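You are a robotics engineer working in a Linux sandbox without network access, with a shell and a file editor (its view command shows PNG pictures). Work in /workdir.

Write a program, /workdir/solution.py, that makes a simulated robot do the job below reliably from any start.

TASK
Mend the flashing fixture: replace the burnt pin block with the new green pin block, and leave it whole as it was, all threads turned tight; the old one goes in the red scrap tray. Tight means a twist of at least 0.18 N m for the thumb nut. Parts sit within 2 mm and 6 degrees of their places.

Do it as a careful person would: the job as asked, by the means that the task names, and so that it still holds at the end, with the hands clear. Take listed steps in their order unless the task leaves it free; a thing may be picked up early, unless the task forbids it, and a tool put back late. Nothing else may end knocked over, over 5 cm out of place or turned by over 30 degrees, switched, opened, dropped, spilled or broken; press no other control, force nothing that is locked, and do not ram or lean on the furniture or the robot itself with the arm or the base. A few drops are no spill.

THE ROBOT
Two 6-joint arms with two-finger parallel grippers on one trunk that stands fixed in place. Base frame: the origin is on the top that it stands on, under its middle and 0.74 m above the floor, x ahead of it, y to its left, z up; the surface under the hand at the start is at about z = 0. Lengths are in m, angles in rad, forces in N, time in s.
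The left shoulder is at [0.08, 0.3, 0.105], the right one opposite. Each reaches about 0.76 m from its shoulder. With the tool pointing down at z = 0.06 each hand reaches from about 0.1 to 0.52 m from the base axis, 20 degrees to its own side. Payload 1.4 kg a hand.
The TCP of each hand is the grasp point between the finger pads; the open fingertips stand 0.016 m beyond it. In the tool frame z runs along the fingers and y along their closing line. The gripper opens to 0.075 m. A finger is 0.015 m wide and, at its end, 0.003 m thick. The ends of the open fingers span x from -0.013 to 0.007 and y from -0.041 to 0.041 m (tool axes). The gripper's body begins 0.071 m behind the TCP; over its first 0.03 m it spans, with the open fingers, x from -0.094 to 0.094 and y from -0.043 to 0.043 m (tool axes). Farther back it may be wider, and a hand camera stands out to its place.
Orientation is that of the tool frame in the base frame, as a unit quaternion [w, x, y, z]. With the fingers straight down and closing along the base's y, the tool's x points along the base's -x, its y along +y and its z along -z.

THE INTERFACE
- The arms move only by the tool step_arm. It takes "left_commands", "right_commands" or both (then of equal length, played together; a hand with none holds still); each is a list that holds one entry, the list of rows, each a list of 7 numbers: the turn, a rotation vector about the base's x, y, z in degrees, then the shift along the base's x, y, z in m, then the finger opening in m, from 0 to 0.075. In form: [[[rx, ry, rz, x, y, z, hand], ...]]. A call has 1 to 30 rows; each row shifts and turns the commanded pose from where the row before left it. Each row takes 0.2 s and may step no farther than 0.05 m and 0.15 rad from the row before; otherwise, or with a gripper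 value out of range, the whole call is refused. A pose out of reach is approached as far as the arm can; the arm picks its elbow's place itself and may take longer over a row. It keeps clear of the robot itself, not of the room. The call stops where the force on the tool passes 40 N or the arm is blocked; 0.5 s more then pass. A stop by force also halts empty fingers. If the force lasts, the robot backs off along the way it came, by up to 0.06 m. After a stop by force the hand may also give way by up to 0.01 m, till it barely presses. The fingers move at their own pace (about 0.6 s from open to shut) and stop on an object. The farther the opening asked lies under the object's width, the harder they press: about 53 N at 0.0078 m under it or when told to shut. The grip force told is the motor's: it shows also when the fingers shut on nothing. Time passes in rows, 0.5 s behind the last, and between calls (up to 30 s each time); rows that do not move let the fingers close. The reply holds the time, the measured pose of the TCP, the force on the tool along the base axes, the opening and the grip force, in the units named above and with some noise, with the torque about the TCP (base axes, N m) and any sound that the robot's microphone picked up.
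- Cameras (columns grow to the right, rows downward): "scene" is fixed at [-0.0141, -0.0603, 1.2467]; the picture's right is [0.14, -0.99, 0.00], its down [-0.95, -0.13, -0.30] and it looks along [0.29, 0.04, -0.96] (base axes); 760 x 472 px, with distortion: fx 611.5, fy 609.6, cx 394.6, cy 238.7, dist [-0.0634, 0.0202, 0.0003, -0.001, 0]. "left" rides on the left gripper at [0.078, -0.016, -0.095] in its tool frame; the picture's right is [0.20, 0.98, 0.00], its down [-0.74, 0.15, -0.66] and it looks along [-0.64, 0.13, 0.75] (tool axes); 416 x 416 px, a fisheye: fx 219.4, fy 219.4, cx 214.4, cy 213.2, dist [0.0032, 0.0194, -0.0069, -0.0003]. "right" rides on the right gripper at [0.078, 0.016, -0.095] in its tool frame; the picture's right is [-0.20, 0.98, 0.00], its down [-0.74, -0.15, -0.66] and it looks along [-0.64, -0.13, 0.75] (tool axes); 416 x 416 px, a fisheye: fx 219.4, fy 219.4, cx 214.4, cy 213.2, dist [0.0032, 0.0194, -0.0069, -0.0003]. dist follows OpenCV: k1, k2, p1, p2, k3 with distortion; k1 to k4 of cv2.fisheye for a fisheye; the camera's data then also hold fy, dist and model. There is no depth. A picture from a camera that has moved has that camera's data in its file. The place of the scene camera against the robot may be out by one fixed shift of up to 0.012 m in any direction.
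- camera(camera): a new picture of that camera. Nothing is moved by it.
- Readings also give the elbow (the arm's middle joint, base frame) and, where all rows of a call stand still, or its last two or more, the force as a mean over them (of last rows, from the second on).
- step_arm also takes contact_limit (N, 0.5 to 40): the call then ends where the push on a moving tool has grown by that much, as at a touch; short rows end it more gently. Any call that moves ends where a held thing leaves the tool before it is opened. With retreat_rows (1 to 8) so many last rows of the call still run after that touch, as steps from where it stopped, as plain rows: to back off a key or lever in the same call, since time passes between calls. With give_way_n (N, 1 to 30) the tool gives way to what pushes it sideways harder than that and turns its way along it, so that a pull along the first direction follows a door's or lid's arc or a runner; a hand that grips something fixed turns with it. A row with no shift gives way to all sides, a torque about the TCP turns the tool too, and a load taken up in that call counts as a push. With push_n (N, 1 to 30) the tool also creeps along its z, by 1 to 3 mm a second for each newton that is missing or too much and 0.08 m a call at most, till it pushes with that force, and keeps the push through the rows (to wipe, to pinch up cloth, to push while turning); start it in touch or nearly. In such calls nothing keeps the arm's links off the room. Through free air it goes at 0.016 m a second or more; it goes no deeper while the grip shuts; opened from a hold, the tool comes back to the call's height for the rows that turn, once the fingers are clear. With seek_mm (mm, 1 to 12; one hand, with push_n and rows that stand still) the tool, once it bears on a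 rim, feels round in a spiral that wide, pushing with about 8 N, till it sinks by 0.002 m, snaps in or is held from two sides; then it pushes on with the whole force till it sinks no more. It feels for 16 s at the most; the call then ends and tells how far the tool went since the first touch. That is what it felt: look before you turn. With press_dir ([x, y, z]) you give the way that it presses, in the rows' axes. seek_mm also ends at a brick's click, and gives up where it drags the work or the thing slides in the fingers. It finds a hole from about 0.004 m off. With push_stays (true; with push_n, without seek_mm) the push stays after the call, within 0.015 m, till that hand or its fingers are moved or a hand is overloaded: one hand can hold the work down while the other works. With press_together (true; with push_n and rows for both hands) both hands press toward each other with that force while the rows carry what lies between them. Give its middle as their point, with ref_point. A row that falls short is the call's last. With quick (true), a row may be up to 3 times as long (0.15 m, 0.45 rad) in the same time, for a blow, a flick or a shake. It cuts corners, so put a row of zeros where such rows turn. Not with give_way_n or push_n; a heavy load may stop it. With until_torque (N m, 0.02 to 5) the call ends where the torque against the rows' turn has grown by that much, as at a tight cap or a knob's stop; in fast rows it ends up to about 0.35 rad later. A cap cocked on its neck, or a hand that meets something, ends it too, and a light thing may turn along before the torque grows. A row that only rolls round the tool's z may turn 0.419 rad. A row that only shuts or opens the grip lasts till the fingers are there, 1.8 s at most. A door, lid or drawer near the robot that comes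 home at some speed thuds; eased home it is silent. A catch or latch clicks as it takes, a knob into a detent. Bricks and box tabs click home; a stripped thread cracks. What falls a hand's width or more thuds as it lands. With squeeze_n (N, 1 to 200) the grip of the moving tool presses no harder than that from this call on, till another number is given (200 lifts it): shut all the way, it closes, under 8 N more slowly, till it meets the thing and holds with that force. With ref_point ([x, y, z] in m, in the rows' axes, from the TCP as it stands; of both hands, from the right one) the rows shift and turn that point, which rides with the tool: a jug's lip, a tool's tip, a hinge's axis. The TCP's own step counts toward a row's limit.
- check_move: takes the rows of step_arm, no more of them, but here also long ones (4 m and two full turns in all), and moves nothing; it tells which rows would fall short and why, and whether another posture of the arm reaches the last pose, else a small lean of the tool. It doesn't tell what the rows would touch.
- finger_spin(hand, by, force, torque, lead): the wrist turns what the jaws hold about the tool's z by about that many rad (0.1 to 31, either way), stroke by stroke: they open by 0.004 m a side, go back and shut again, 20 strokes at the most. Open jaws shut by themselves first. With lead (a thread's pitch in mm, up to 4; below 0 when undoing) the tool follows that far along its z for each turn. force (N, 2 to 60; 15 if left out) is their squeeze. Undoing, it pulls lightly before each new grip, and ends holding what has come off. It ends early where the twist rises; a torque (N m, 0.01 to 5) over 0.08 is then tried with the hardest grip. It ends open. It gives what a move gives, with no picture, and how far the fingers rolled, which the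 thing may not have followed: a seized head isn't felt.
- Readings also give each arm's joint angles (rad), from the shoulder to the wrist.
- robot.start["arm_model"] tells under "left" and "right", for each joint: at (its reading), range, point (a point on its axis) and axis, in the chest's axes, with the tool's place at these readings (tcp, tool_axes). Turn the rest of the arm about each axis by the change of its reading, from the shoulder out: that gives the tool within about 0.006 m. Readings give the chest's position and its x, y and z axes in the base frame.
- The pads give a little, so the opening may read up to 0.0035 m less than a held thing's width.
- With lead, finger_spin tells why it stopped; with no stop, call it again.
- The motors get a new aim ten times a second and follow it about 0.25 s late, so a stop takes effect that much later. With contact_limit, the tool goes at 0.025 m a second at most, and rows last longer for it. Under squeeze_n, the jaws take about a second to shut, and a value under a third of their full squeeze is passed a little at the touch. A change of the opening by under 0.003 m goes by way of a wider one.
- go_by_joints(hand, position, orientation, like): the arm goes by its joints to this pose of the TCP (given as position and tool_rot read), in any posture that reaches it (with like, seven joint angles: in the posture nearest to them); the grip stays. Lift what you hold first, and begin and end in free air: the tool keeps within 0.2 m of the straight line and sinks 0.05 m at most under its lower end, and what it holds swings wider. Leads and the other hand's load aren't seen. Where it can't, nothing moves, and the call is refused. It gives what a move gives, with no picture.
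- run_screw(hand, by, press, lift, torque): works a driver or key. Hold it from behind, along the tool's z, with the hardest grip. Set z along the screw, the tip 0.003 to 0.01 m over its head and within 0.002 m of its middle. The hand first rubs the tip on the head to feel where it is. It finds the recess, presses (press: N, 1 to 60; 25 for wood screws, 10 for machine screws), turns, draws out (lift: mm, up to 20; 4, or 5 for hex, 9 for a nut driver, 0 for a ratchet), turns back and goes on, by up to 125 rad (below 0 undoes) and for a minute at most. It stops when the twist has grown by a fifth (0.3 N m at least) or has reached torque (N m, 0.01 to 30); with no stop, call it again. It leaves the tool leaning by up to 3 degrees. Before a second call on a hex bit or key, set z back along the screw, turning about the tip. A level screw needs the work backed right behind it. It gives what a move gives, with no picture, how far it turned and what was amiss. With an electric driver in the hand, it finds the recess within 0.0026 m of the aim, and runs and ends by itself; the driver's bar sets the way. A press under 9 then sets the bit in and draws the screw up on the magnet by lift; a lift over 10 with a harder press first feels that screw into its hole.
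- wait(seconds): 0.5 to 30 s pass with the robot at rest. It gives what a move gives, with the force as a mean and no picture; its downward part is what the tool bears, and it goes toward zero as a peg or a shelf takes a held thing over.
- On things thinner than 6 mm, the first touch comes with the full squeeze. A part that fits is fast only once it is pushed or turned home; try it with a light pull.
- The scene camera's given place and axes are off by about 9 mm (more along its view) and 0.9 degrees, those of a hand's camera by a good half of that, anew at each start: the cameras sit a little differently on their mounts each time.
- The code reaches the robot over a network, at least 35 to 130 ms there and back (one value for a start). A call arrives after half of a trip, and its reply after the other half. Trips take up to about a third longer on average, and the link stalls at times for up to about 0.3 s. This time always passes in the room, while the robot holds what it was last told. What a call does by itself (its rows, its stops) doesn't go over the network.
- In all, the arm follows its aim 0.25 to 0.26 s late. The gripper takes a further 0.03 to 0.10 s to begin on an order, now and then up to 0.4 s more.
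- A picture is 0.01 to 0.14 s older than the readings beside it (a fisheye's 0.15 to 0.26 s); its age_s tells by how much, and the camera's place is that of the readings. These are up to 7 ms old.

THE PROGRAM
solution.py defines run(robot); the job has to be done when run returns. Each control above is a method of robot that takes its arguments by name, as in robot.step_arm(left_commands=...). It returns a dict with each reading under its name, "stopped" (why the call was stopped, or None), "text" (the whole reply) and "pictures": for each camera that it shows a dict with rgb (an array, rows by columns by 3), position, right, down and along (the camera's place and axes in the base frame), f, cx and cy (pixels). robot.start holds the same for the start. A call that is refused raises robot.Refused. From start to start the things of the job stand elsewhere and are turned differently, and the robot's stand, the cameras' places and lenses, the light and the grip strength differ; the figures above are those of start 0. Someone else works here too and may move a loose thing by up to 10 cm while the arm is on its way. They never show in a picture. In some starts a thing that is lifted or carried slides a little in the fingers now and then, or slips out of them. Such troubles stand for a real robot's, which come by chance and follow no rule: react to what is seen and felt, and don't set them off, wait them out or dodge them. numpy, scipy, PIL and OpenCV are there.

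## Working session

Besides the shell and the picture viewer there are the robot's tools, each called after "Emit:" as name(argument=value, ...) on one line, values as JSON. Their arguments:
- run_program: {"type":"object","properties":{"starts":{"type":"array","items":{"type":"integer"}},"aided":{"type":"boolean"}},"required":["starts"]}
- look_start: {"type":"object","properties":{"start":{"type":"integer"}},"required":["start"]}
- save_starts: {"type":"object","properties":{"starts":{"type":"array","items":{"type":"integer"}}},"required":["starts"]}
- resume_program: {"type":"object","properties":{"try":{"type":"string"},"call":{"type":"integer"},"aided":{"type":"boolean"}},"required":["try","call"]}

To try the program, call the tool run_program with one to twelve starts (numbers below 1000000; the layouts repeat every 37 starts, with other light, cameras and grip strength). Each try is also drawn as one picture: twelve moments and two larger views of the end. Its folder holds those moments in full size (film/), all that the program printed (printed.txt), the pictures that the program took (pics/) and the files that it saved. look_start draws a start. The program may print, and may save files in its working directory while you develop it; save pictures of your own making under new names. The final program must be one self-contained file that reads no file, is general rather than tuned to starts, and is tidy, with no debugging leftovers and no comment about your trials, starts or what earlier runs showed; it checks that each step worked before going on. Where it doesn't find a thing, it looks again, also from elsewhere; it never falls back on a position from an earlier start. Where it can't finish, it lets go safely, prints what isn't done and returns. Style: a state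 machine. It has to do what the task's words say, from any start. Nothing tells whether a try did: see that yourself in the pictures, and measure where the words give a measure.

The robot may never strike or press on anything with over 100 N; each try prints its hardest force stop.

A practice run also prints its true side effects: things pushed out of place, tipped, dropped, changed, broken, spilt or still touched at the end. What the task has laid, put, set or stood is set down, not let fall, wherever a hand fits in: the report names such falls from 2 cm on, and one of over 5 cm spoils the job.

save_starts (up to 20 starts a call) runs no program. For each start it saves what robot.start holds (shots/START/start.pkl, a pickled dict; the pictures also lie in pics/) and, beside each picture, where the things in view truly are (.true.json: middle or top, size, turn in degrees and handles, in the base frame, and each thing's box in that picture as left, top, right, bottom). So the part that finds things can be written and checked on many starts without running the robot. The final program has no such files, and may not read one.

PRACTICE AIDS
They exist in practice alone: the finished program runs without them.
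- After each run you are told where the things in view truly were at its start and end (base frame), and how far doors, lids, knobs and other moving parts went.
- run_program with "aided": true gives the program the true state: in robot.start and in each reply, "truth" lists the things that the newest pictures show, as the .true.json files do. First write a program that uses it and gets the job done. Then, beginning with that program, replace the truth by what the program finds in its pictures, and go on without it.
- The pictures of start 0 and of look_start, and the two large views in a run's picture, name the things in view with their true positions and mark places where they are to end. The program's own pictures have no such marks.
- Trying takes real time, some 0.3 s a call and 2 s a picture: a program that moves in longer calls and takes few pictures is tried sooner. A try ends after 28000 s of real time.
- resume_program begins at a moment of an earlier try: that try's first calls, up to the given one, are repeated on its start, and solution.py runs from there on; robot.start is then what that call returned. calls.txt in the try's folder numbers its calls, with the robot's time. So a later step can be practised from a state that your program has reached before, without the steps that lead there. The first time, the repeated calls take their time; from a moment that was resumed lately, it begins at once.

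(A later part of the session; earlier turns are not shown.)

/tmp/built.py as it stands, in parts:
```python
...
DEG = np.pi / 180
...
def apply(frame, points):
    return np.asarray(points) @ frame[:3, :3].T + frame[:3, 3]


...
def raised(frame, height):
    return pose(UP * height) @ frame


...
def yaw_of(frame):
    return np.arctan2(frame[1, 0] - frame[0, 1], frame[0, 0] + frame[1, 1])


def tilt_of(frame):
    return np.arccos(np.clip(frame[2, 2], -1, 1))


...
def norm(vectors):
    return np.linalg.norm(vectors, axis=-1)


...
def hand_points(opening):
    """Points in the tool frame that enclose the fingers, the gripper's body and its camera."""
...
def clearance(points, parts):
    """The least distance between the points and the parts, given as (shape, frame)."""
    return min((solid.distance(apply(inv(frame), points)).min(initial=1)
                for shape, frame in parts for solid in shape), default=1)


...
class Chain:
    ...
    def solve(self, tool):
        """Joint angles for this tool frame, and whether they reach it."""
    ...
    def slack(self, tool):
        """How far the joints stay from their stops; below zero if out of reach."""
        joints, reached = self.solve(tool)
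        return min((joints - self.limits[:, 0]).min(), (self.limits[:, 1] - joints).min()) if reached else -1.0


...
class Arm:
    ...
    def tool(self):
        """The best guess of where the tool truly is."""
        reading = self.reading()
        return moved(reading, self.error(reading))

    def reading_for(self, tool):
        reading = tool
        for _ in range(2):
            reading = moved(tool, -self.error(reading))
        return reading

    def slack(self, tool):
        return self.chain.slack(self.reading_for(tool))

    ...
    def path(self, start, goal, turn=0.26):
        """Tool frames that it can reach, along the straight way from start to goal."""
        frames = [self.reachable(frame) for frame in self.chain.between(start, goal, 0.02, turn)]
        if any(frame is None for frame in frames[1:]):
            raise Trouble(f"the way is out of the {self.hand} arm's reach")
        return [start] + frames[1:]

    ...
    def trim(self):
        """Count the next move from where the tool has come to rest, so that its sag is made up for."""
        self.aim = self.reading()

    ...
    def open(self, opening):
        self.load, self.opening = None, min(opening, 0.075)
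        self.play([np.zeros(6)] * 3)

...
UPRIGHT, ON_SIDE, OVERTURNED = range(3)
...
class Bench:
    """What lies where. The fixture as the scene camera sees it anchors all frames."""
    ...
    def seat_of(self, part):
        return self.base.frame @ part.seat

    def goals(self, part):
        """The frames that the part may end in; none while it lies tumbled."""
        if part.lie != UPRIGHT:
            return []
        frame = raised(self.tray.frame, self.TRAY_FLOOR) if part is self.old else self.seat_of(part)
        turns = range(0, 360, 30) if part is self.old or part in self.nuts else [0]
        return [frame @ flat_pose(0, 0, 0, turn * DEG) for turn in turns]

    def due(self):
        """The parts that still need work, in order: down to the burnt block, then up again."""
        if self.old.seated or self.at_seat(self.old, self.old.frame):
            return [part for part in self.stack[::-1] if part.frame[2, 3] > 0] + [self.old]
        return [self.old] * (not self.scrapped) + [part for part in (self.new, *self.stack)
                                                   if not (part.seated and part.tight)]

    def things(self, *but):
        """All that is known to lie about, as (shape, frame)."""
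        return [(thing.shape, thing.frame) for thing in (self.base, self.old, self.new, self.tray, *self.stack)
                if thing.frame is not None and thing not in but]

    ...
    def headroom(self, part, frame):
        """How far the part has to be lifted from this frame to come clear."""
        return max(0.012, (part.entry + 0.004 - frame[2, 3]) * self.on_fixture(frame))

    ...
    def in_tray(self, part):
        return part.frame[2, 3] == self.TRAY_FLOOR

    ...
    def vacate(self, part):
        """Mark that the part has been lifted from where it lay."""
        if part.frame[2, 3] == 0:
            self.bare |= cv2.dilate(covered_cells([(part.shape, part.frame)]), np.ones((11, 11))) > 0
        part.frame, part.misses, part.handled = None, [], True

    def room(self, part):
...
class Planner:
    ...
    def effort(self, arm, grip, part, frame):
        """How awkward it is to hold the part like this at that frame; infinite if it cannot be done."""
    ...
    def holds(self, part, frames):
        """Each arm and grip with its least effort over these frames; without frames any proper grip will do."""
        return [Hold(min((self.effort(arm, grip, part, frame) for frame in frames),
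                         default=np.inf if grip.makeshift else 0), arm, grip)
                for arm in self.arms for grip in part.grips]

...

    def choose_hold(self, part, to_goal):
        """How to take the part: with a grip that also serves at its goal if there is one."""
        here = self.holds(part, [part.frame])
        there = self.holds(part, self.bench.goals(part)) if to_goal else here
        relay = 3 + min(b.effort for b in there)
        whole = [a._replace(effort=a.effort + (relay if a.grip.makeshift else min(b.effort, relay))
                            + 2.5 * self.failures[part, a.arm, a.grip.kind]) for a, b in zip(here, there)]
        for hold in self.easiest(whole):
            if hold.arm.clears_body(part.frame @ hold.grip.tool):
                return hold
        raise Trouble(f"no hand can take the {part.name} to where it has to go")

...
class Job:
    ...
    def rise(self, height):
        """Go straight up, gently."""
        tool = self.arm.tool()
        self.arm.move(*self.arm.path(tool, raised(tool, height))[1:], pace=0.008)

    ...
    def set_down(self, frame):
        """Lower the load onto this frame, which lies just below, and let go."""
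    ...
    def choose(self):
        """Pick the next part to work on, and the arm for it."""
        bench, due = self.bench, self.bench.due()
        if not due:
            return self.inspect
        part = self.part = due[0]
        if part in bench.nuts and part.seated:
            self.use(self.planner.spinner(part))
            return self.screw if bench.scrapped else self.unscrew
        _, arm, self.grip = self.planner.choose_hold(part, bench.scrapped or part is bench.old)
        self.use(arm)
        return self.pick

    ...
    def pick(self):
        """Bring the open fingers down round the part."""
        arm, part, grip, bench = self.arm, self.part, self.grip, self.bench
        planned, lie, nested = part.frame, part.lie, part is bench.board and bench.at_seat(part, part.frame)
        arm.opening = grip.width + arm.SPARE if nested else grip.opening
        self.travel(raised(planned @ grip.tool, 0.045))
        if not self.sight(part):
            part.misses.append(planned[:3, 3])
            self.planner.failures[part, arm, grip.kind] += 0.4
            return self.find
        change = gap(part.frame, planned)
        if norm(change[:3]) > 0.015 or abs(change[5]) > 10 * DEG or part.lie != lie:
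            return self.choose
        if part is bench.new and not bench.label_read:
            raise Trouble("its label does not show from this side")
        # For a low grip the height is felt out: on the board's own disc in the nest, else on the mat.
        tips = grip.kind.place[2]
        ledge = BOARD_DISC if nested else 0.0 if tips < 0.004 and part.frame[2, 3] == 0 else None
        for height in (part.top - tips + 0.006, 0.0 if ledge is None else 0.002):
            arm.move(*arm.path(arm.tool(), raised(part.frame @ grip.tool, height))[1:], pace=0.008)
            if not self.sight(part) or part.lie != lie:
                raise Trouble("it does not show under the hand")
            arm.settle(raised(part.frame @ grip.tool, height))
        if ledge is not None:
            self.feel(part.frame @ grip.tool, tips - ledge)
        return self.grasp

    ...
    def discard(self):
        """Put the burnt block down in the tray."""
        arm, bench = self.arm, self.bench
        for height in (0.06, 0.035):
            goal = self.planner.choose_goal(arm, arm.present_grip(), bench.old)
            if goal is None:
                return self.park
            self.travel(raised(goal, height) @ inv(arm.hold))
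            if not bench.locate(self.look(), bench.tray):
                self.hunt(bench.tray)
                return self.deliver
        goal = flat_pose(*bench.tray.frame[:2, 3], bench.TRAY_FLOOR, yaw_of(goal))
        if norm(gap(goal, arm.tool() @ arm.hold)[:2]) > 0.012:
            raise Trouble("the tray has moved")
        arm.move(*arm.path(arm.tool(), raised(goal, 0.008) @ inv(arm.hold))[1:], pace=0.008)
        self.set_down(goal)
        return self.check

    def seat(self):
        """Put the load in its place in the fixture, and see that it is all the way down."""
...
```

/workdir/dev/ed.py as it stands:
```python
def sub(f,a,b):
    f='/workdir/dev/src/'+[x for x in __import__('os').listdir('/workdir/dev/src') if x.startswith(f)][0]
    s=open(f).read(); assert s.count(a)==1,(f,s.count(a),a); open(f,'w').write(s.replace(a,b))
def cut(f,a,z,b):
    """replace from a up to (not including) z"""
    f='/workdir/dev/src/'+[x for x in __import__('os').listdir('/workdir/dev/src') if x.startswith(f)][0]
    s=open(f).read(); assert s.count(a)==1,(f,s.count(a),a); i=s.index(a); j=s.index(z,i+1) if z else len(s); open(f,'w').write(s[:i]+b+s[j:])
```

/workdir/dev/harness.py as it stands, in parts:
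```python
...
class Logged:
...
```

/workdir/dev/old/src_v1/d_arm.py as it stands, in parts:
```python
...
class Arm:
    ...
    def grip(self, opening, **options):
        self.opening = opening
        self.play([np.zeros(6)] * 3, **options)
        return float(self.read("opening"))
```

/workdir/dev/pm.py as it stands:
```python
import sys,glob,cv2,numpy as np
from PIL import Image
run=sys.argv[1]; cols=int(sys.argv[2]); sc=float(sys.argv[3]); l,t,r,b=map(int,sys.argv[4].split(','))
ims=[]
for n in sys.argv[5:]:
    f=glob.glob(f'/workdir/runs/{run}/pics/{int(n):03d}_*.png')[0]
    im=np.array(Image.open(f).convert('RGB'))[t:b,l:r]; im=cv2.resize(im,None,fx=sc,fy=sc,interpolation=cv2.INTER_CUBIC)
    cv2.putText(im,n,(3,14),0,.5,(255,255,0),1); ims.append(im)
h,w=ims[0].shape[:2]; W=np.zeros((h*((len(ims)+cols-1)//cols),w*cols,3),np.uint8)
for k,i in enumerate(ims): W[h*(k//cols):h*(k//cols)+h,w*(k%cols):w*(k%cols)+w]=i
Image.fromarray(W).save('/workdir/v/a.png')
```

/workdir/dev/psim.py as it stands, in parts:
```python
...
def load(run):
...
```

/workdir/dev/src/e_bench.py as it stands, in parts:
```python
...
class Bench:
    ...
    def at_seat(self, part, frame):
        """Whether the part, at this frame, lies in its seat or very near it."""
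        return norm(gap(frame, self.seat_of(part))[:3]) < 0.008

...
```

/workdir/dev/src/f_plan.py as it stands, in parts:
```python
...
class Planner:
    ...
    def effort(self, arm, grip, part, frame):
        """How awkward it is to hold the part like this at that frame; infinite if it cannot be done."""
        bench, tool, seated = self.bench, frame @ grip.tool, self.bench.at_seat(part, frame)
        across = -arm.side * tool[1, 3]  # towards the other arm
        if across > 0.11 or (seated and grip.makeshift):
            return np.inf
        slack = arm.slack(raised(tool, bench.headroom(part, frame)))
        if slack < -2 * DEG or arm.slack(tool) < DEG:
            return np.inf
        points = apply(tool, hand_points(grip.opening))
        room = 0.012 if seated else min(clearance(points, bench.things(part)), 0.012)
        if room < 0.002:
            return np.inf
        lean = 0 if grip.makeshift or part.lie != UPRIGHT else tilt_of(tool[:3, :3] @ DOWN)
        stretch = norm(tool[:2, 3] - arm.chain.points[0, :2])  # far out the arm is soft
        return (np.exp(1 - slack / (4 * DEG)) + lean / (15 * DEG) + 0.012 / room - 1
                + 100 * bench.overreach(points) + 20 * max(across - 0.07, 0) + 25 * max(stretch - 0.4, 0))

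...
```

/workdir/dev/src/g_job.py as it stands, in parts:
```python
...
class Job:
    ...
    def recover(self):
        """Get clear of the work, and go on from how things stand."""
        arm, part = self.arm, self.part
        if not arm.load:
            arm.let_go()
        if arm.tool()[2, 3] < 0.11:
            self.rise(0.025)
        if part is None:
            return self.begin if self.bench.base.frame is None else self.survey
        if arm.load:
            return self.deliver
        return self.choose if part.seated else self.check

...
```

View /workdir/v/b.png

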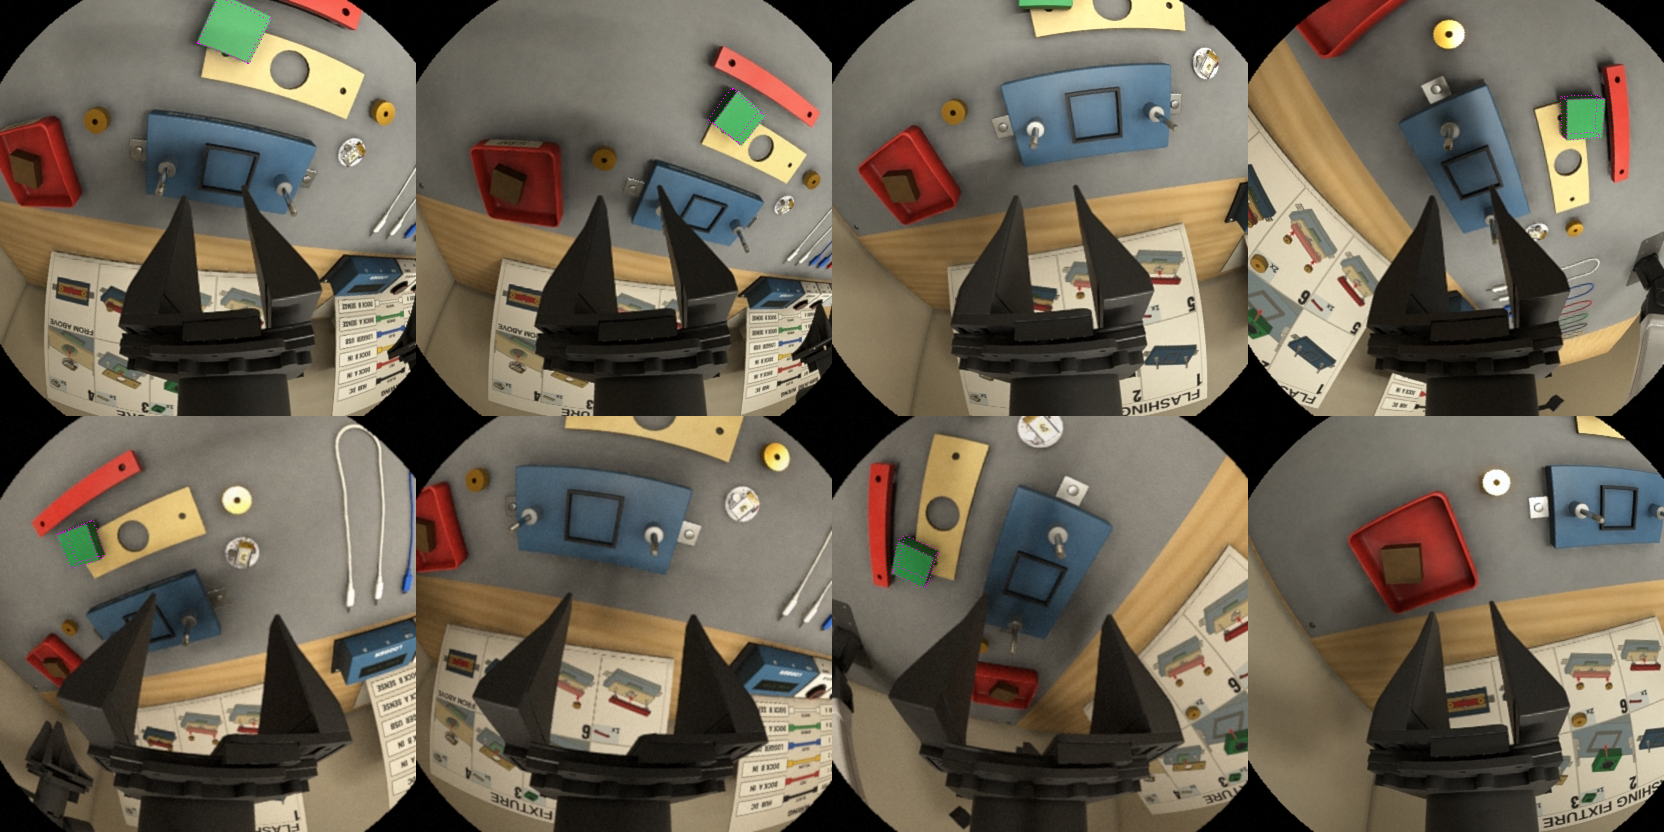

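```bash
cd /workdir/dev; python3 t27.py 034_start96 0222_check old 240
```

```text
223 False 0 False [300.97 -57.17  86.67] yaw 38 tilt 0 1.8s
225 False 0 False [300.97 -57.17  86.67] yaw 38 tilt 0 2.6s
227 True 0 False [222.94  37.32   6.  ] yaw 42 tilt 0 1.1s
229 False 0 False [300.97 -57.17  86.67] yaw 38 tilt 0 2.1s
232 False 0 False [300.97 -57.17  86.67] yaw 38 tilt 0 2.1s
234 True 0 False [223.79  34.61   6.  ] yaw 42 tilt 0 0.6s
236 False 0 False [300.97 -57.17  86.67] yaw 38 tilt 0 1.2s
239 False 0 False [300.97 -57.17  86.67] yaw 38 tilt 0 1.0s
```

```bash
cd /workdir/dev; cat > /tmp/e2.py <<'EOF'
import sys; sys.path.insert(0,'/workdir/dev')
from ed import *
sub('e_','''        part.frame, part.misses, part.handled = None, [], True''','''        part.frame, part.misses, part.handled = None, [], True
        self.label_read &= part is not self.new''')
sub('g_','''        if part is bench.new and not bench.label_read:''','''        if part is bench.new and lie == UPRIGHT and not bench.label_read:''')
sub('g_','''        self.set_down(goal)
        return self.check
''','''        self.set_down(goal)
        bench.scrapped = True
        return self.check
''')
sub('g_','''        part = self.part = due[0]
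''','''        part = self.part = due[0]
        if part is bench.old and bench.in_tray(part) and (self.troubles[part] > 3 or not self.planner.can_take(part)):
            print("the burnt pin block has fallen into the tray where the fingers do not get at it")
            bench.scrapped = True
            return self.choose
''')
sub('f_','''    def choose_hold(self, part, to_goal):''','''    def can_take(self, part):
        return any(hold.effort < np.inf for hold in self.holds(part, [part.frame]))

    def choose_hold(self, part, to_goal):''')
EOF
python3 /tmp/e2.py
cat > conv.py <<'EOF'
from lib import *
def conv(job):
    b,n=job.bench,Bench()
    for x,y in zip((b.old,b.new,*b.stack),(n.old,n.new,*n.stack)):
        x.handled=not x.seated; x.__class__=y.__class__
        if hasattr(y,'lies'): x.lies=y.lies
    b.label_read=False
EOF
cat > cfg.json <<'EOF'
{"resume":"/workdir/runs/034_start98/st/0280_recover.pkl","exec":"__import__('conv').conv(job)","stop":"job.bench.new.seated or max(job.troubles.values(),default=0)>=7 or max(job.visits.values())>=14"}
EOF
sed -n 278,284p ../runs/034_start98/calls.txt | cut -c1-120; cat ../solution.py
```

```text
278 555.5 s camera
279 561.2 s step_arm
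280 564.2 s step_arm
281 565.6 s step_arm
282 567.2 s step_arm
283 567.3 s camera
284 570.1 s step_arm
import sys; sys.path.insert(0,'/workdir/dev')
import devrun
def run(robot):
    devrun.go(robot)
```

Emit:
resume_program(try="034_start98", call=280, aided=true)

```text
start 98: the program ran to its end; ended at 746 s after 121 calls; force stops 0; side effects: none; picture: runs/035_start98/film.png
truly, at the start (base frame, m): green pin block middle [0.26, -0.153, 0.009], turned 73.0 degrees; nest plate middle [0.35, -0.06, 0.037], turned -90.0 degrees; reference board middle [0.35, -0.06, 0.041], turned -90.0 degrees; red bridge middle [0.35, -0.06, 0.05], turned -90.0 degrees; thumb nut middle [0.35, -0.004, 0.066], turned -90.0 degrees; thumb nut middle [0.35, -0.116, 0.066], turned -90.0 degrees; burnt pin block middle [0.35, -0.06, 0.027], turned -90.0 degrees; red scrap tray top [0.375, -0.287, 0.004], turned -81.0 degrees; blue plug middle [0.398, 0.295, 0.005], turned -90.0 degrees; blue plug middle [0.397, 0.341, 0.005], turned -90.0 degrees; red scrap tray middle [0.375, -0.287, 0.014], turned -81.0 degrees; white plug middle [0.401, 0.241, 0.005], turned -90.0 degrees; red plug middle [0.398, 0.395, 0.005], turned -90.0 degrees; white plug middle [0.401, 0.195, 0.005], turned -90.0 degrees; docked watch head middle [0.519, 0.37, 0.051], turned -20.0 degrees; blue lead middle [0.279, 0.318, 0.002]
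truly, at the end (base frame, m): green pin block middle [0.35, -0.06, 0.027], turned -90.0 degrees; nest plate middle [0.245, -0.027, 0.003], turned -90.0 degrees; reference board middle [0.303, 0.072, 0.004], turned -29.0 degrees; red bridge middle [0.178, -0.056, 0.01], turned -90.0 degrees; thumb nut middle [0.246, 0.083, 0.007], turned 87.0 degrees; thumb nut middle [0.318, -0.194, 0.007], turned -82.0 degrees; burnt pin block middle [0.383, -0.301, 0.013], turned -103.0 degrees; red scrap tray top [0.379, -0.284, 0.004], turned -81.0 degrees; blue plug middle [0.398, 0.295, 0.005], turned -90.0 degrees; blue plug middle [0.397, 0.341, 0.005], turned -90.0 degrees; white plug middle [0.401, 0.241, 0.005], turned -90.0 degrees; docked watch head middle [0.519, 0.37, 0.051], turned -20.0 degrees; red plug middle [0.398, 0.395, 0.005], turned -90.0 degrees; white plug middle [0.401, 0.195, 0.005], turned -90.0 degrees; red plug middle [0.397, 0.441, 0.005], turned -90.0 degrees; blue lead middle [0.279, 0.318, 0.002]
grasp, green pin block: it does not come away
pick, green pin block: the right hand is held off its place
pick, green pin block: the right arm did not get through: out of reach
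```

```bash
cd /workdir; cut -c1-170 runs/035_start98/trace.txt; ls runs/035_start98/pics/*.png | sed 's/.*\///' | tr '\n' ' '
```

```text
[280] recover r green pin block 567s/3s [224.0, -82.0, 15.0] y-102.0 t180
[282] check r green pin block 567s/2s [224.0, -82.0, 15.0] y-102.0 t180
[284] pick r green pin block 587s/20s [224.0, -82.0, 15.0] y-102.0 t180
[296] grasp r green pin block 591s/6s [227.0, -80.0, 25.0] y-102.0 t180
    [304] lower True z-expected -3.8 xy [-0.35  0.55]
[299] park r green pin block 605s/19s [178.0, -182.0, 9.0] y-90.0 t180
[307] check r green pin block 605s/1s [178.0, -182.0, 9.0] y-90.0 t180
[309] pick r green pin block 613s/11s [178.0, -182.0, 9.0] y-90.0 t180
[316] grasp r green pin block 617s/6s [181.0, -181.0, 15.0] y-90.0 t179
    [324] lower True z-expected -2.0 xy [ 0.94 -1.41]
[319] park r green pin block 633s/24s [249.0, -305.0, 21.0] y-149.0 t90
[327] check r green pin block 633s/1s [249.0, -305.0, 21.0] y-149.0 t90
[329] pick r green pin block 658s/27s [249.0, -305.0, 21.0] y-149.0 t90
grasp, green pin block: it does not come away
[343] grasp r green pin block 666s/11s [254.0, -302.0, 21.0] y-149.0 t90
[347] recover r green pin block 668s/3s [254.0, -302.0, 21.0] y-149.0 t90
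[349] check r green pin block 668s/2s [254.0, -302.0, 21.0] y-149.0 t90
pick, green pin block: the right hand is held off its place
[351] pick r green pin block 674s/6s [254.0, -302.0, 21.0] y-149.0 t90
[355] recover r green pin block 677s/3s [254.0, -302.0, 21.0] y-149.0 t90
[357] check r green pin block 677s/2s [254.0, -302.0, 21.0] y-149.0 t90
[359] pick r green pin block 684s/11s [231.0, -276.0, 9.0] y-141.0 t0
pick, green pin block: the right arm did not get through: out of reach
[362] pick r green pin block 686s/1s [231.0, -276.0, 9.0] y-141.0 t0
[363] recover r green pin block 689s/3s [231.0, -276.0, 9.0] y-141.0 t0
[365] check r green pin block 689s/1s [231.0, -276.0, 9.0] y-141.0 t0
[367] pick r green pin block 714s/24s [231.0, -276.0, 9.0] y-141.0 t0
[380] grasp r green pin block 718s/6s [233.0, -277.0, 20.0] y-141.0 t1
    [394] lower True z-expected -1.8 xy [-0.78  0.25]
[383] seat r green pin block 740s/35s [350.0, -60.0, 27.0] y-90.0 t0
    [401] seat off [ 0.64 -0.36] 0.1 q0.89 [0.4  0.49] -0.1 q0.86 True
[397] verify r green pin block 746s/9s [350.0, -60.0, 27.0] y-90.0 t0
330_right.png 333_right.png 335_right.png 339_right.png 347_right.png 349_right.png 356_right.png 359_right.png 361_right.png 364_right.png 367_right.png 370_right.png 377_right.png 380_right.png 382_right.png 388_right.png 400_right.png 403_right.png 405_right.png 408_right.png 411_right.png 416_right.png 421_right.png 423_right.png 429_right.png 434_right.png 436_right.png 439_right.png 444_right.png 447_right.png 451_right.png 453_right.png 
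```

View /workdir/runs/035_start98/film.png

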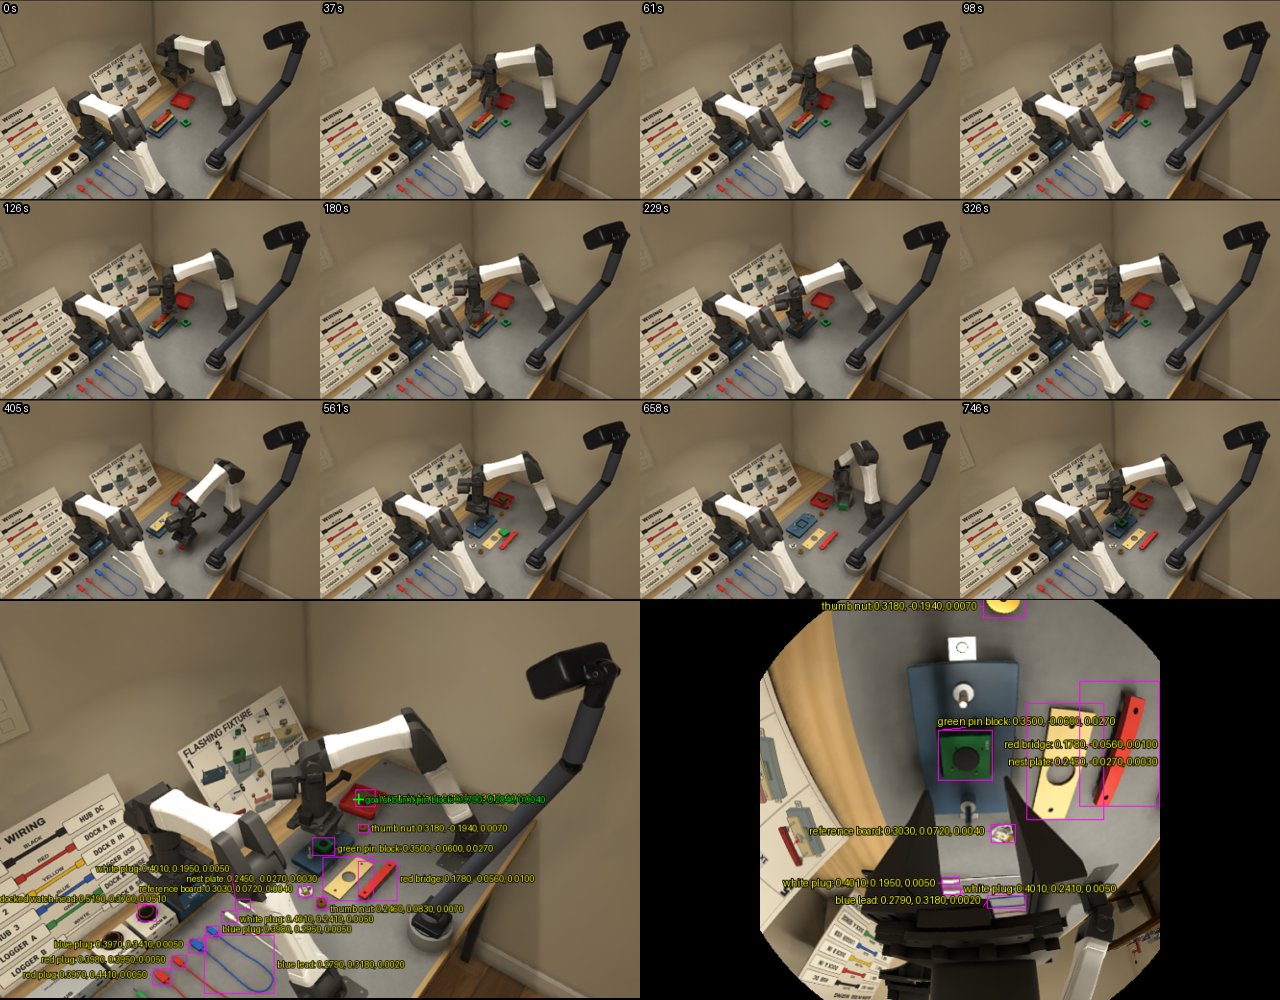

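```bash
cd /workdir/dev; cat lg.py; python3 - <<'EOF'
import pickle,numpy as np
np.set_printoptions(precision=3,suppress=True,linewidth=200)
L=pickle.load(open('../runs/035_start98/log.pkl','rb'))
for i,(n,k,r) in enumerate(L):
    if 329<=i+280<=364 and n!='camera':
        rows=np.array(k.get('right_commands',[[[0]*7]])[0])
        print(i+280,n,len(rows),rows[:,3:6].sum(0),r.get('right_position'),r.get('right_wrist_force'),r.get('right_opening'),(r.get('stopped') or '')[:40], r['text'][:0] if n!='check_move' else r['text'][:80].replace('\n',' '), np.array(r.get('right_joint angles',[0])).round(2))
EOF
python3 pm.py 035_start98 4 1 0,0,416,416 377 380 382 388 400 403 405 408
```

```text
import pickle,sys,glob,numpy as np
np.set_printoptions(precision=1,suppress=True,linewidth=220)
run=sorted(glob.glob(f'/workdir/runs/{sys.argv[1]}*'))[0]; log=pickle.load(open(run+'/log.pkl','rb')); a,b=int(sys.argv[2]),int(sys.argv[3]); off=int(sys.argv[4]) if len(sys.argv)>4 else 0
for i in range(a-off,min(b+1-off,len(log))):
    n,k,r=log[i]
    if n in('camera','check_move'): print(i+off,n); continue
    h=k.get('hand') or ('left' if 'left_commands' in k else 'right'); rows=np.array(k.get(h+'_commands',[[[0]*7]])[0])
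    o={x:v for x,v in k.items() if 'commands' not in x and x!='hand'}
    print(i+off,n[:4],h[0],len(rows),rows[:,3:6].sum(0)*1000,rows[:,:3].sum(0),round(rows[-1,6],3),o or '','->',f"{r['time_s']:.1f}",np.array(r[h+'_position'])*1000,'F',np.array(r[h+'_wrist_force']),'op',r[h+'_opening'],r['stopped'] or '',r.get('fingers rolled',''),r.get('sound',''))
329 check_move 5 [ 0.019 -0.043 -0.051] None None None  every row is in reach [0]
330 step_arm 17 [ 0.018 -0.043 -0.002] [0.2529, -0.325, 0.0663] [-0.5, 1.0, 0.3] 0.0621   [-0.51  0.28  0.    1.99  1.35  1.24  0.44]
332 step_arm 3 [-0.004  0.002 -0.014] [0.2472, -0.3207, 0.056] [-0.1, 0.0, 0.8] 0.0621   [-0.5   0.29  0.    2.03  1.31  1.24  0.44]
334 step_arm 6 [ 0.    -0.002 -0.002] [0.2475, -0.323, 0.0533] [0.5, -0.3, 0.8] 0.0621   [-0.5   0.3   0.    2.02  1.31  1.25  0.44]
335 step_arm 7 [-0.  0.  0.] [0.2479, -0.323, 0.0536] [0.0, 0.0, -0.2] 0.0621   [-0.5   0.3   0.    2.02  1.31  1.25  0.45]
336 step_arm 7 [-0.  0.  0.] [0.247, -0.3228, 0.0546] [-0.6, 0.4, 1.0] 0.0621   [-0.5   0.3   0.    2.03  1.32  1.25  0.45]
337 step_arm 7 [ 0.     0.    -0.001] [0.2474, -0.3226, 0.0538] [0.2, -0.5, 2.0] 0.0621   [-0.5   0.29  0.    2.03  1.31  1.25  0.46]
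338 step_arm 7 [ 0.    -0.    -0.033] [0.2462, -0.3189, 0.0262] [-2.3, -2.3, 10.6] 0.062   [-0.5   0.36  0.    2.08  1.21  1.24  0.46]
340 step_arm 6 [ 0.001 -0.004 -0.006] [0.246, -0.3202, 0.025] [-1.6, -2.3, 13.7] 0.062   [-0.5   0.36  0.    2.08  1.2   1.24  0.44]
341 step_arm 6 [ 0.001 -0.001 -0.003] [0.2462, -0.3204, 0.0238] [-0.3, -4.8, 18.4] 0.062   [-0.5   0.36  0.    2.08  1.2   1.24  0.43]
342 step_arm 6 [ 0.001 -0.001 -0.002] [0.2463, -0.3206, 0.0236] [-2.0, -1.6, 17.1] 0.0621   [-0.5   0.36  0.    2.08  1.2   1.24  0.43]
343 step_arm 6 [ 0.    -0.001 -0.002] [0.2463, -0.3201, 0.0234] [-0.7, -4.4, 19.8] 0.0621   [-0.49  0.36  0.    2.08  1.2   1.25  0.44]
344 step_arm 6 [0. 0. 0.] [0.2497, -0.3165, 0.0237] [-0.1, -0.2, 18.9] 0.0419   [-0.49  0.37  0.    2.09  1.19  1.21  0.43]
345 step_arm 6 [0.003 0.006 0.016] [0.251, -0.3193, 0.0261] [0.3, -0.1, 1.8] 0.0419   [-0.49  0.36  0.    2.08  1.2   1.23  0.45]
346 step_arm 3 [ 0.    -0.    -0.012] [0.2503, -0.3173, 0.0238] [0.4, -5.0, 16.9] 0.0416   [-0.5   0.37  0.    2.08  1.19  1.22  0.44]
347 step_arm 3 [0. 0. 0.] [0.2479, -0.3159, 0.0242] [-1.4, -1.4, 12.4] 0.0615   [-0.49  0.37  0.    2.09  1.2   1.22  0.44]
348 step_arm 3 [0. 0. 0.] [0.2479, -0.3158, 0.0242] [-0.5, -0.9, 12.9] 0.0615   [-0.49  0.37  0.    2.09  1.2   1.22  0.44]
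349 step_arm 5 [-0.002  0.001  0.026] [0.2517, -0.3237, 0.0325] [0.6, -0.4, -1.7] 0.0616   [-0.49  0.33  0.    2.06  1.22  1.25  0.46]
351 check_move 3 [ 0.004  0.009 -0.019] None None None  every row is in reach [0]
352 step_arm 10 [0.003 0.009 0.029] [0.2542, -0.3155, 0.0643] [1.8, -0.5, 0.7] 0.0616   [-0.21 -0.26  0.    2.28  1.02  1.61  0.83]
354 step_arm 3 [ 0.005 -0.002 -0.013] [0.2589, -0.3166, 0.053] [0.1, 0.3, 0.1] 0.0616   [-0.21 -0.23  0.    2.3   0.97  1.61  0.83]
356 step_arm 3 [0. 0. 0.] [0.259, -0.3166, 0.0529] [0.7, -0.2, 0.6] 0.0616   [-0.21 -0.23  0.    2.3   0.97  1.61  0.83]
357 step_arm 5 [ 0.003 -0.008  0.012] [0.2641, -0.3247, 0.0629] [0.3, -0.5, -1.2] 0.0616   [-0.2  -0.23  0.    2.26  1.    1.66  0.84]
359 check_move 10 [-0.004  0.017 -0.044] None None None  every row is in reach [0]
360 step_arm 29 [-0.004  0.016  0.004] [0.2608, -0.3098, 0.0687] [1.3, 0.4, 0.3] 0.0616   [ 0.07 -0.43  0.    2.38  1.1   1.48 -2.02]
362 check_move 9 [-0.023  0.024 -0.058] None None None  every row is in reach [0]
363 step_arm 27 [-0.023  0.024 -0.009] [0.2601, -0.3126, 0.066] [0.1, -0.2, 0.5] 0.0616   [ 0.04 -0.43  0.    2.39  1.1   1.46 -2.04]
364 step_arm 3 [0. 0. 0.] [0.2598, -0.3116, 0.0657] [-0.7, -0.2, -0.8] 0.0616   [ 0.04 -0.42  0.    2.39  1.1   1.46 -2.05]
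```

View /workdir/v/a.png

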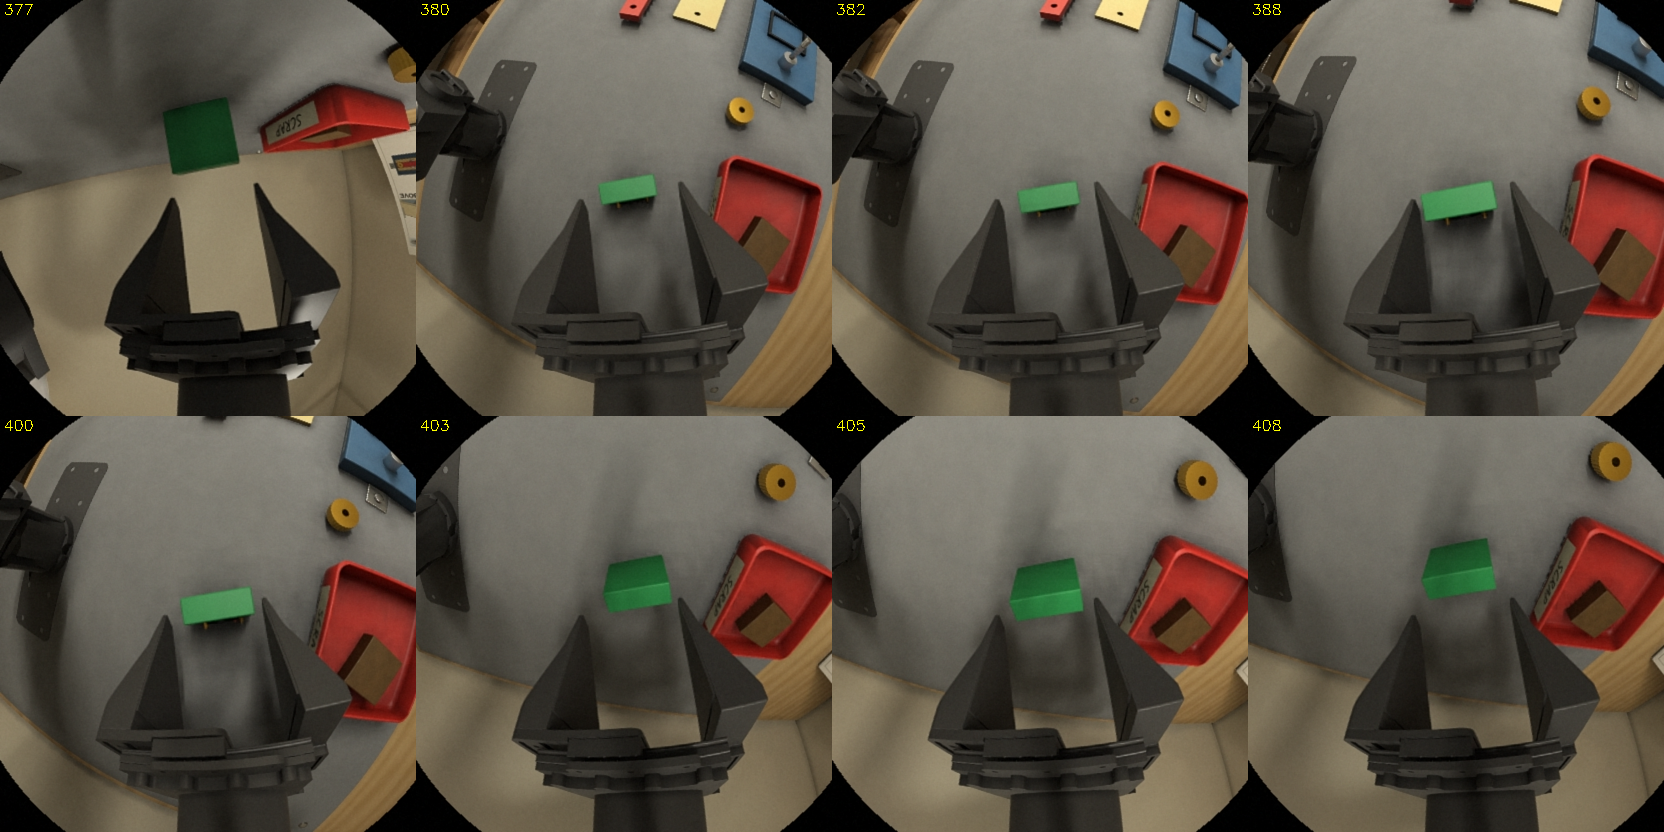

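```bash
cd /workdir/dev; grep -h "not come away\|held off\|did not get through\|cannot reach\|no clear way\|out of the" ../runs/03[0-4]*/trace.txt ../runs/032*/printed.txt | sort | uniq -c; python3 - <<'EOF'
from lib import *
from harness import *
log=pickle.load(open('../runs/035_start98/log.pkl','rb'))
class R: start=log[0][2]; Refused=Exception
for st in ('0329_pick','0343_grasp','0351_pick','0359_pick'):
    job,_,n=Logged(R).load(f'../runs/035_start98/st/{st}.pkl'); b=job.bench; g=job.grip; t=b.new.frame@g.tool
    P=apply(t,hand_points(g.opening))
    print(st,b.new.lie,g.kind,g.makeshift,'eff',job.planner.effort(job.arm,g,b.new,b.new.frame),'tray',clearance(P,[(b.tray.shape,b.tray.frame)]),'low',P[:,2].min(),P[norm(P[:,:2]-t[:2,3])>.06,2].min(),b.tray.frame[:2,3],b.new.frame[:2,3],job.arm.chain.solve(job.arm.reading_for(t))[0])
print(job.arm.chain.limits)
EOF
```

```text
      6 discard, burnt pin block: it slipped out of the fingers
      1 grasp, green pin block: it slipped out of the fingers
      1 grasp, nest plate: it slipped out of the fingers
      1 grasp, red bridge: it slipped out of the fingers
      3 park, burnt pin block: it slipped out of the fingers
      8 park, nest plate: it slipped out of the fingers
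      8 park, red bridge: it slipped out of the fingers
     10 park, reference board: it slipped out of the fingers
      1 park, right thumb nut: it slipped out of the fingers
     14 seat, green pin block: it slipped out of the fingers
      7 seat, nest plate: it slipped out of the fingers
      2 seat, red bridge: it slipped out of the fingers
      1 seat, reference board: it slipped out of the fingers
0329_pick 1 Kind(place=(0, 0, 0.015000000000000001), turn=0) False eff 1.4887173618963545 tray 0.0048976604036139945 low 0.010626324582955572 0.010626324582955572 [ 0.36 -0.29] [ 0.23 -0.31] [-0.51  0.38  2.06  1.19  1.24  0.44]
0343_grasp 1 Kind(place=(0, 0, 0.015000000000000001), turn=0) False eff 2.820310868860202 tray 0.0031687027104369647 low 0.010626324582955572 0.010626324582955572 [ 0.36 -0.29] [ 0.23 -0.31] [-0.5   0.37  2.08  1.18  1.26  0.45]
0351_pick 1 Kind(place=(0, 0, 0.016), turn=0) True eff 0.0006249801115021381 tray 0.023776842746069674 low 0.016 0.044 [ 0.36 -0.29] [ 0.23 -0.31] [-0.22 -0.22  2.38  0.9   1.56  0.82]
0359_pick 1 Kind(place=(0, 0, 0.016), turn=180) True eff 2.1059442570437596 tray 0.03185968373750667 low 0.015999999999999997 0.04399999999999999 [ 0.36 -0.29] [ 0.24 -0.31] [ 0.2  -0.41  2.51  0.96  1.55 -1.92]
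[[-2.58  3.02]
 [-1.54  2.06]
 [ 0.68  3.05]
 [-1.54  1.54]
 [ 0.03  3.11]
 [-2.06  2.06]]
```

```bash
cd /workdir/dev; cat > /tmp/e3.py <<'EOF'
import sys; sys.path.insert(0,'/workdir/dev')
from ed import *
sub('f_','''        if room < 0.002:
            return np.inf
        lean = 0 if grip.makeshift or part.lie != UPRIGHT else tilt_of(tool[:3, :3] @ DOWN)
''','''        lean = tilt_of(tool[:3, :3] @ DOWN)
        if room < 0.002 + 0.01 * lean:
            return np.inf
        if grip.makeshift or part.lie != UPRIGHT:
            lean = 0
''')
sub('g_','''            self.rise(0.025)
        if part is None:''','''            self.rise(0.025)
        arm.trim()
        if part is None:''')
EOF
python3 /tmp/e3.py
cat > cfg.json <<'EOF'
{"resume":"/workdir/runs/034_start97/st/0296_recover.pkl","exec":"__import__('conv').conv(job)","stop":"job.bench.new.seated or max(job.troubles.values(),default=0)>=7 or max(job.visits.values())>=14"}
EOF
ls ../runs/034_start97/st/0296* ../runs/034_start96/st/0221*
```

```text
../runs/034_start96/st/0221_recover.pkl
../runs/034_start97/st/0296_recover.pkl
```

Emit:
resume_program(try="034_start97", call=296, aided=true)

```text
start 97: the program ran to its end; ended at 600 s after 13 calls; force stops 0; side effects: none; picture: runs/036_start97/film.png
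truly, at the start (base frame, m): green pin block middle [0.385, 0.045, 0.009], turned 153.0 degrees; nest plate middle [0.3, 0.04, 0.037], turned -90.0 degrees; reference board middle [0.3, 0.04, 0.041], turned -90.0 degrees; red bridge middle [0.3, 0.04, 0.05], turned -90.0 degrees; thumb nut middle [0.3, 0.096, 0.066], turned -90.0 degrees; thumb nut middle [0.3, -0.016, 0.066], turned -90.0 degrees; burnt pin block middle [0.3, 0.04, 0.027], turned -90.0 degrees; red scrap tray top [0.287, -0.167, 0.004], turned -121.0 degrees; white plug middle [0.351, 0.295, 0.005], turned -90.0 degrees; white plug middle [0.351, 0.341, 0.005], turned -90.0 degrees; blue plug middle [0.348, 0.395, 0.005], turned -90.0 degrees; blue plug middle [0.347, 0.441, 0.005], turned -90.0 degrees; docked watch head middle [0.469, 0.47, 0.051], turned -20.0 degrees; red scrap tray middle [0.287, -0.167, 0.014], turned -121.0 degrees; white lead middle [0.229, 0.318, 0.002]; red plug middle [0.348, 0.495, 0.005], turned -90.0 degrees
truly, at the end (base frame, m): green pin block middle [0.302, 0.033, 0.042], turned -46.0 degrees; nest plate middle [0.195, 0.049, 0.003], turned -90.0 degrees; reference board middle [0.224, -0.069, 0.004], turned -120.0 degrees; red bridge middle [0.298, 0.181, 0.01], turned 0.0 degrees; thumb nut middle [0.185, 0.154, 0.007], turned -62.0 degrees; thumb nut middle [0.38, -0.07, 0.007], turned -62.0 degrees; burnt pin block middle [0.291, -0.169, 0.013], turned -121.0 degrees; red scrap tray top [0.287, -0.167, 0.004], turned -121.0 degrees; red scrap tray middle [0.287, -0.167, 0.014], turned -121.0 degrees; fixture leaflet middle [0.559, -0.055, 0.133], turned -80.0 degrees; white plug middle [0.351, 0.295, 0.005], turned -90.0 degrees; white lead middle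 [0.229, 0.318, 0.002]; white plug middle [0.351, 0.341, 0.005], turned -90.0 degrees; blue plug middle [0.348, 0.395, 0.005], turned -90.0 degrees; blue lead middle [0.229, 0.418, 0.002]; blue plug middle [0.347, 0.441, 0.005], turned -90.0 degrees
choose, green pin block: no hand can take the green pin block to where it has to go
choose, green pin block: no hand can take the green pin block to where it has to go
choose, green pin block: no hand can take the green pin block to where it has to go
choose, green pin block: no hand can take the green pin block to where it has to go
```

```bash
cd /workdir; cut -c1-170 runs/036_start97/trace.txt; ls runs/036_start97/pics/*.png | sed 's/.*\///;s/.png//' | tr '\n' ' '
```

```text
[296] recover l green pin block 588s/2s [302.0, 33.0, 42.0] y-46.0 t88
[298] check l green pin block 588s/4s [302.0, 33.0, 42.0] y-46.0 t88
choose, green pin block: no hand can take the green pin block to where it has to go
[299] recover l green pin block 592s/3s [302.0, 33.0, 42.0] y-46.0 t88
[300] check l green pin block 592s/2s [302.0, 33.0, 42.0] y-46.0 t88
choose, green pin block: no hand can take the green pin block to where it has to go
[301] recover l green pin block 594s/2s [302.0, 33.0, 42.0] y-46.0 t88
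[302] check l green pin block 594s/2s [302.0, 33.0, 42.0] y-46.0 t88
choose, green pin block: no hand can take the green pin block to where it has to go
[303] recover l green pin block 596s/2s [302.0, 33.0, 42.0] y-46.0 t88
[304] check l green pin block 596s/2s [302.0, 33.0, 42.0] y-46.0 t88
choose, green pin block: no hand can take the green pin block to where it has to go
[305] recover l green pin block 598s/1s [302.0, 33.0, 42.0] y-46.0 t88
[306] check l green pin block 598s/2s [302.0, 33.0, 42.0] y-46.0 t88
choose, green pin block: no hand can take the green pin block to where it has to go
[307] recover l green pin block 600s/1s [302.0, 33.0, 42.0] y-46.0 t88
[308] check l green pin block 600s/2s [302.0, 33.0, 42.0] y-46.0 t88
choose, green pin block: no hand can take the green pin block to where it has to go
346_left 348_left 350_left 353_left 355_left 357_left 
```

```bash
cd /workdir/dev; python3 - <<'EOF'
from ed import *
sub('e_','''        return norm(gap(frame, self.seat_of(part))[:3]) < 0.008''','''        return part.lie == UPRIGHT and norm(gap(frame, self.seat_of(part))[:3]) < 0.008''')
EOF
```

```text
(no output)
```

Emit:
resume_program(try="034_start97", call=296, aided=true)

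```text
start 97: the program ran to its end; ended at 599 s after 13 calls; force stops 0; side effects: none; picture: runs/037_start97/film.png
truly, at the start (base frame, m): green pin block middle [0.385, 0.045, 0.009], turned 153.0 degrees; nest plate middle [0.3, 0.04, 0.037], turned -90.0 degrees; reference board middle [0.3, 0.04, 0.041], turned -90.0 degrees; red bridge middle [0.3, 0.04, 0.05], turned -90.0 degrees; thumb nut middle [0.3, 0.096, 0.066], turned -90.0 degrees; thumb nut middle [0.3, -0.016, 0.066], turned -90.0 degrees; burnt pin block middle [0.3, 0.04, 0.027], turned -90.0 degrees; red scrap tray top [0.287, -0.167, 0.004], turned -121.0 degrees; white plug middle [0.351, 0.295, 0.005], turned -90.0 degrees; white plug middle [0.351, 0.341, 0.005], turned -90.0 degrees; blue plug middle [0.348, 0.395, 0.005], turned -90.0 degrees; blue plug middle [0.347, 0.441, 0.005], turned -90.0 degrees; docked watch head middle [0.469, 0.47, 0.051], turned -20.0 degrees; red scrap tray middle [0.287, -0.167, 0.014], turned -121.0 degrees; white lead middle [0.229, 0.318, 0.002]; red plug middle [0.348, 0.495, 0.005], turned -90.0 degrees
truly, at the end (base frame, m): green pin block middle [0.302, 0.033, 0.042], turned -46.0 degrees; nest plate middle [0.195, 0.049, 0.003], turned -90.0 degrees; reference board middle [0.224, -0.069, 0.004], turned -120.0 degrees; red bridge middle [0.298, 0.181, 0.01], turned 0.0 degrees; thumb nut middle [0.185, 0.154, 0.007], turned -62.0 degrees; thumb nut middle [0.38, -0.07, 0.007], turned -62.0 degrees; burnt pin block middle [0.291, -0.169, 0.013], turned -121.0 degrees; red scrap tray top [0.287, -0.167, 0.004], turned -121.0 degrees; red scrap tray middle [0.287, -0.167, 0.014], turned -121.0 degrees;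 fixture leaflet middle [0.559, -0.055, 0.133], turned -80.0 degrees; white plug middle [0.351, 0.295, 0.005], turned -90.0 degrees; white lead middle [0.229, 0.318, 0.002]; white plug middle [0.351, 0.341, 0.005], turned -90.0 degrees; blue plug middle [0.348, 0.395, 0.005], turned -90.0 degrees; blue lead middle [0.229, 0.418, 0.002]; blue plug middle [0.347, 0.441, 0.005], turned -90.0 degrees
choose, green pin block: no hand can take the green pin block to where it has to go
choose, green pin block: no hand can take the green pin block to where it has to go
choose, green pin block: no hand can take the green pin block to where it has to go
choose, green pin block: no hand can take the green pin block to where it has to go
```

```bash
cd /workdir; cut -c1-170 runs/037_start97/trace.txt; ls runs/037_start97/pics/*.png | sed 's/.*\///;s/.png//' | tr '\n' ' '
```

```text
[296] recover l green pin block 588s/2s [302.0, 33.0, 42.0] y-46.0 t88
[298] check l green pin block 588s/4s [302.0, 33.0, 42.0] y-46.0 t88
choose, green pin block: no hand can take the green pin block to where it has to go
[299] recover l green pin block 592s/3s [302.0, 33.0, 42.0] y-46.0 t88
[300] check l green pin block 592s/1s [302.0, 33.0, 42.0] y-46.0 t88
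choose, green pin block: no hand can take the green pin block to where it has to go
[301] recover l green pin block 593s/1s [302.0, 33.0, 42.0] y-46.0 t88
[302] check l green pin block 593s/1s [302.0, 33.0, 42.0] y-46.0 t88
choose, green pin block: no hand can take the green pin block to where it has to go
[303] recover l green pin block 595s/1s [302.0, 33.0, 42.0] y-46.0 t88
[304] check l green pin block 595s/1s [302.0, 33.0, 42.0] y-46.0 t88
choose, green pin block: no hand can take the green pin block to where it has to go
[305] recover l green pin block 596s/1s [302.0, 33.0, 42.0] y-46.0 t88
[306] check l green pin block 596s/2s [302.0, 33.0, 42.0] y-46.0 t88
choose, green pin block: no hand can take the green pin block to where it has to go
[307] recover l green pin block 599s/2s [302.0, 33.0, 42.0] y-46.0 t88
[308] check l green pin block 599s/1s [302.0, 33.0, 42.0] y-46.0 t88
choose, green pin block: no hand can take the green pin block to where it has to go
347_left 349_left 351_left 353_left 355_left 357_left 
```

```bash
cd /workdir/dev; python3 - <<'EOF'
from lib import *
from harness import *
log=pickle.load(open('../runs/034_start97/log.pkl','rb'))
class R: start=log[0][2]; Refused=Exception
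job,_,n=Logged(R).load(glob.glob('../runs/037_start97/st/*choose.pkl')[0]); b=job.bench; p=b.new
print(p.lie,p.frame[:3,3],yaw_of(p.frame)/DEG,tilt_of(p.frame)/DEG,b.base.frame[:3,3])
for a in job.arms:
  for g in p.grips:
    t=p.frame@g.tool; P=apply(t,hand_points(g.opening))
    print(a.hand,g.kind,g.makeshift,'eff',job.planner.effort(a,g,p,p.frame),'room',clearance(P,b.things(p)),a.slack(t)/DEG,a.slack(raised(t,b.headroom(p,p.frame)))/DEG,t[:3,3])
print([(h.arm.hand,h.grip.kind.turn,h.effort) for h in job.planner.holds(p,b.goals(p))])
EOF
```

```text
1 [0.32 0.03 0.02] 58.10217559307588 8.20289278507557 [0.32 0.03 0.  ]
left Kind(place=(0, 0, 0.015000000000000001), turn=0) False eff inf room 0.0 37.32425287653817 34.79707482066124 [0.32 0.04 0.05]
left Kind(place=(0, 0, 0.016), turn=0) True eff inf room 0.0 19.756640169931263 19.762450387034026 [0.32 0.03 0.05]
left Kind(place=(0, 0, 0.016), turn=180) True eff inf room 0.0013708492545539052 32.815467379598 30.19985574296198 [0.32 0.03 0.05]
right Kind(place=(0, 0, 0.015000000000000001), turn=0) False eff inf room 0.0 -57.29577951308232 -57.29577951308232 [0.32 0.04 0.05]
right Kind(place=(0, 0, 0.016), turn=0) True eff inf room 0.0 12.548342727666821 9.767430683709202 [0.32 0.03 0.05]
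right Kind(place=(0, 0, 0.016), turn=180) True eff inf room 0.0013708492545539052 -62.718922563945426 -62.71894109542257 [0.32 0.03 0.05]
[('left', 0, 0), ('left', 0, inf), ('left', 180, inf), ('right', 0, 0), ('right', 0, inf), ('right', 180, inf)]
```

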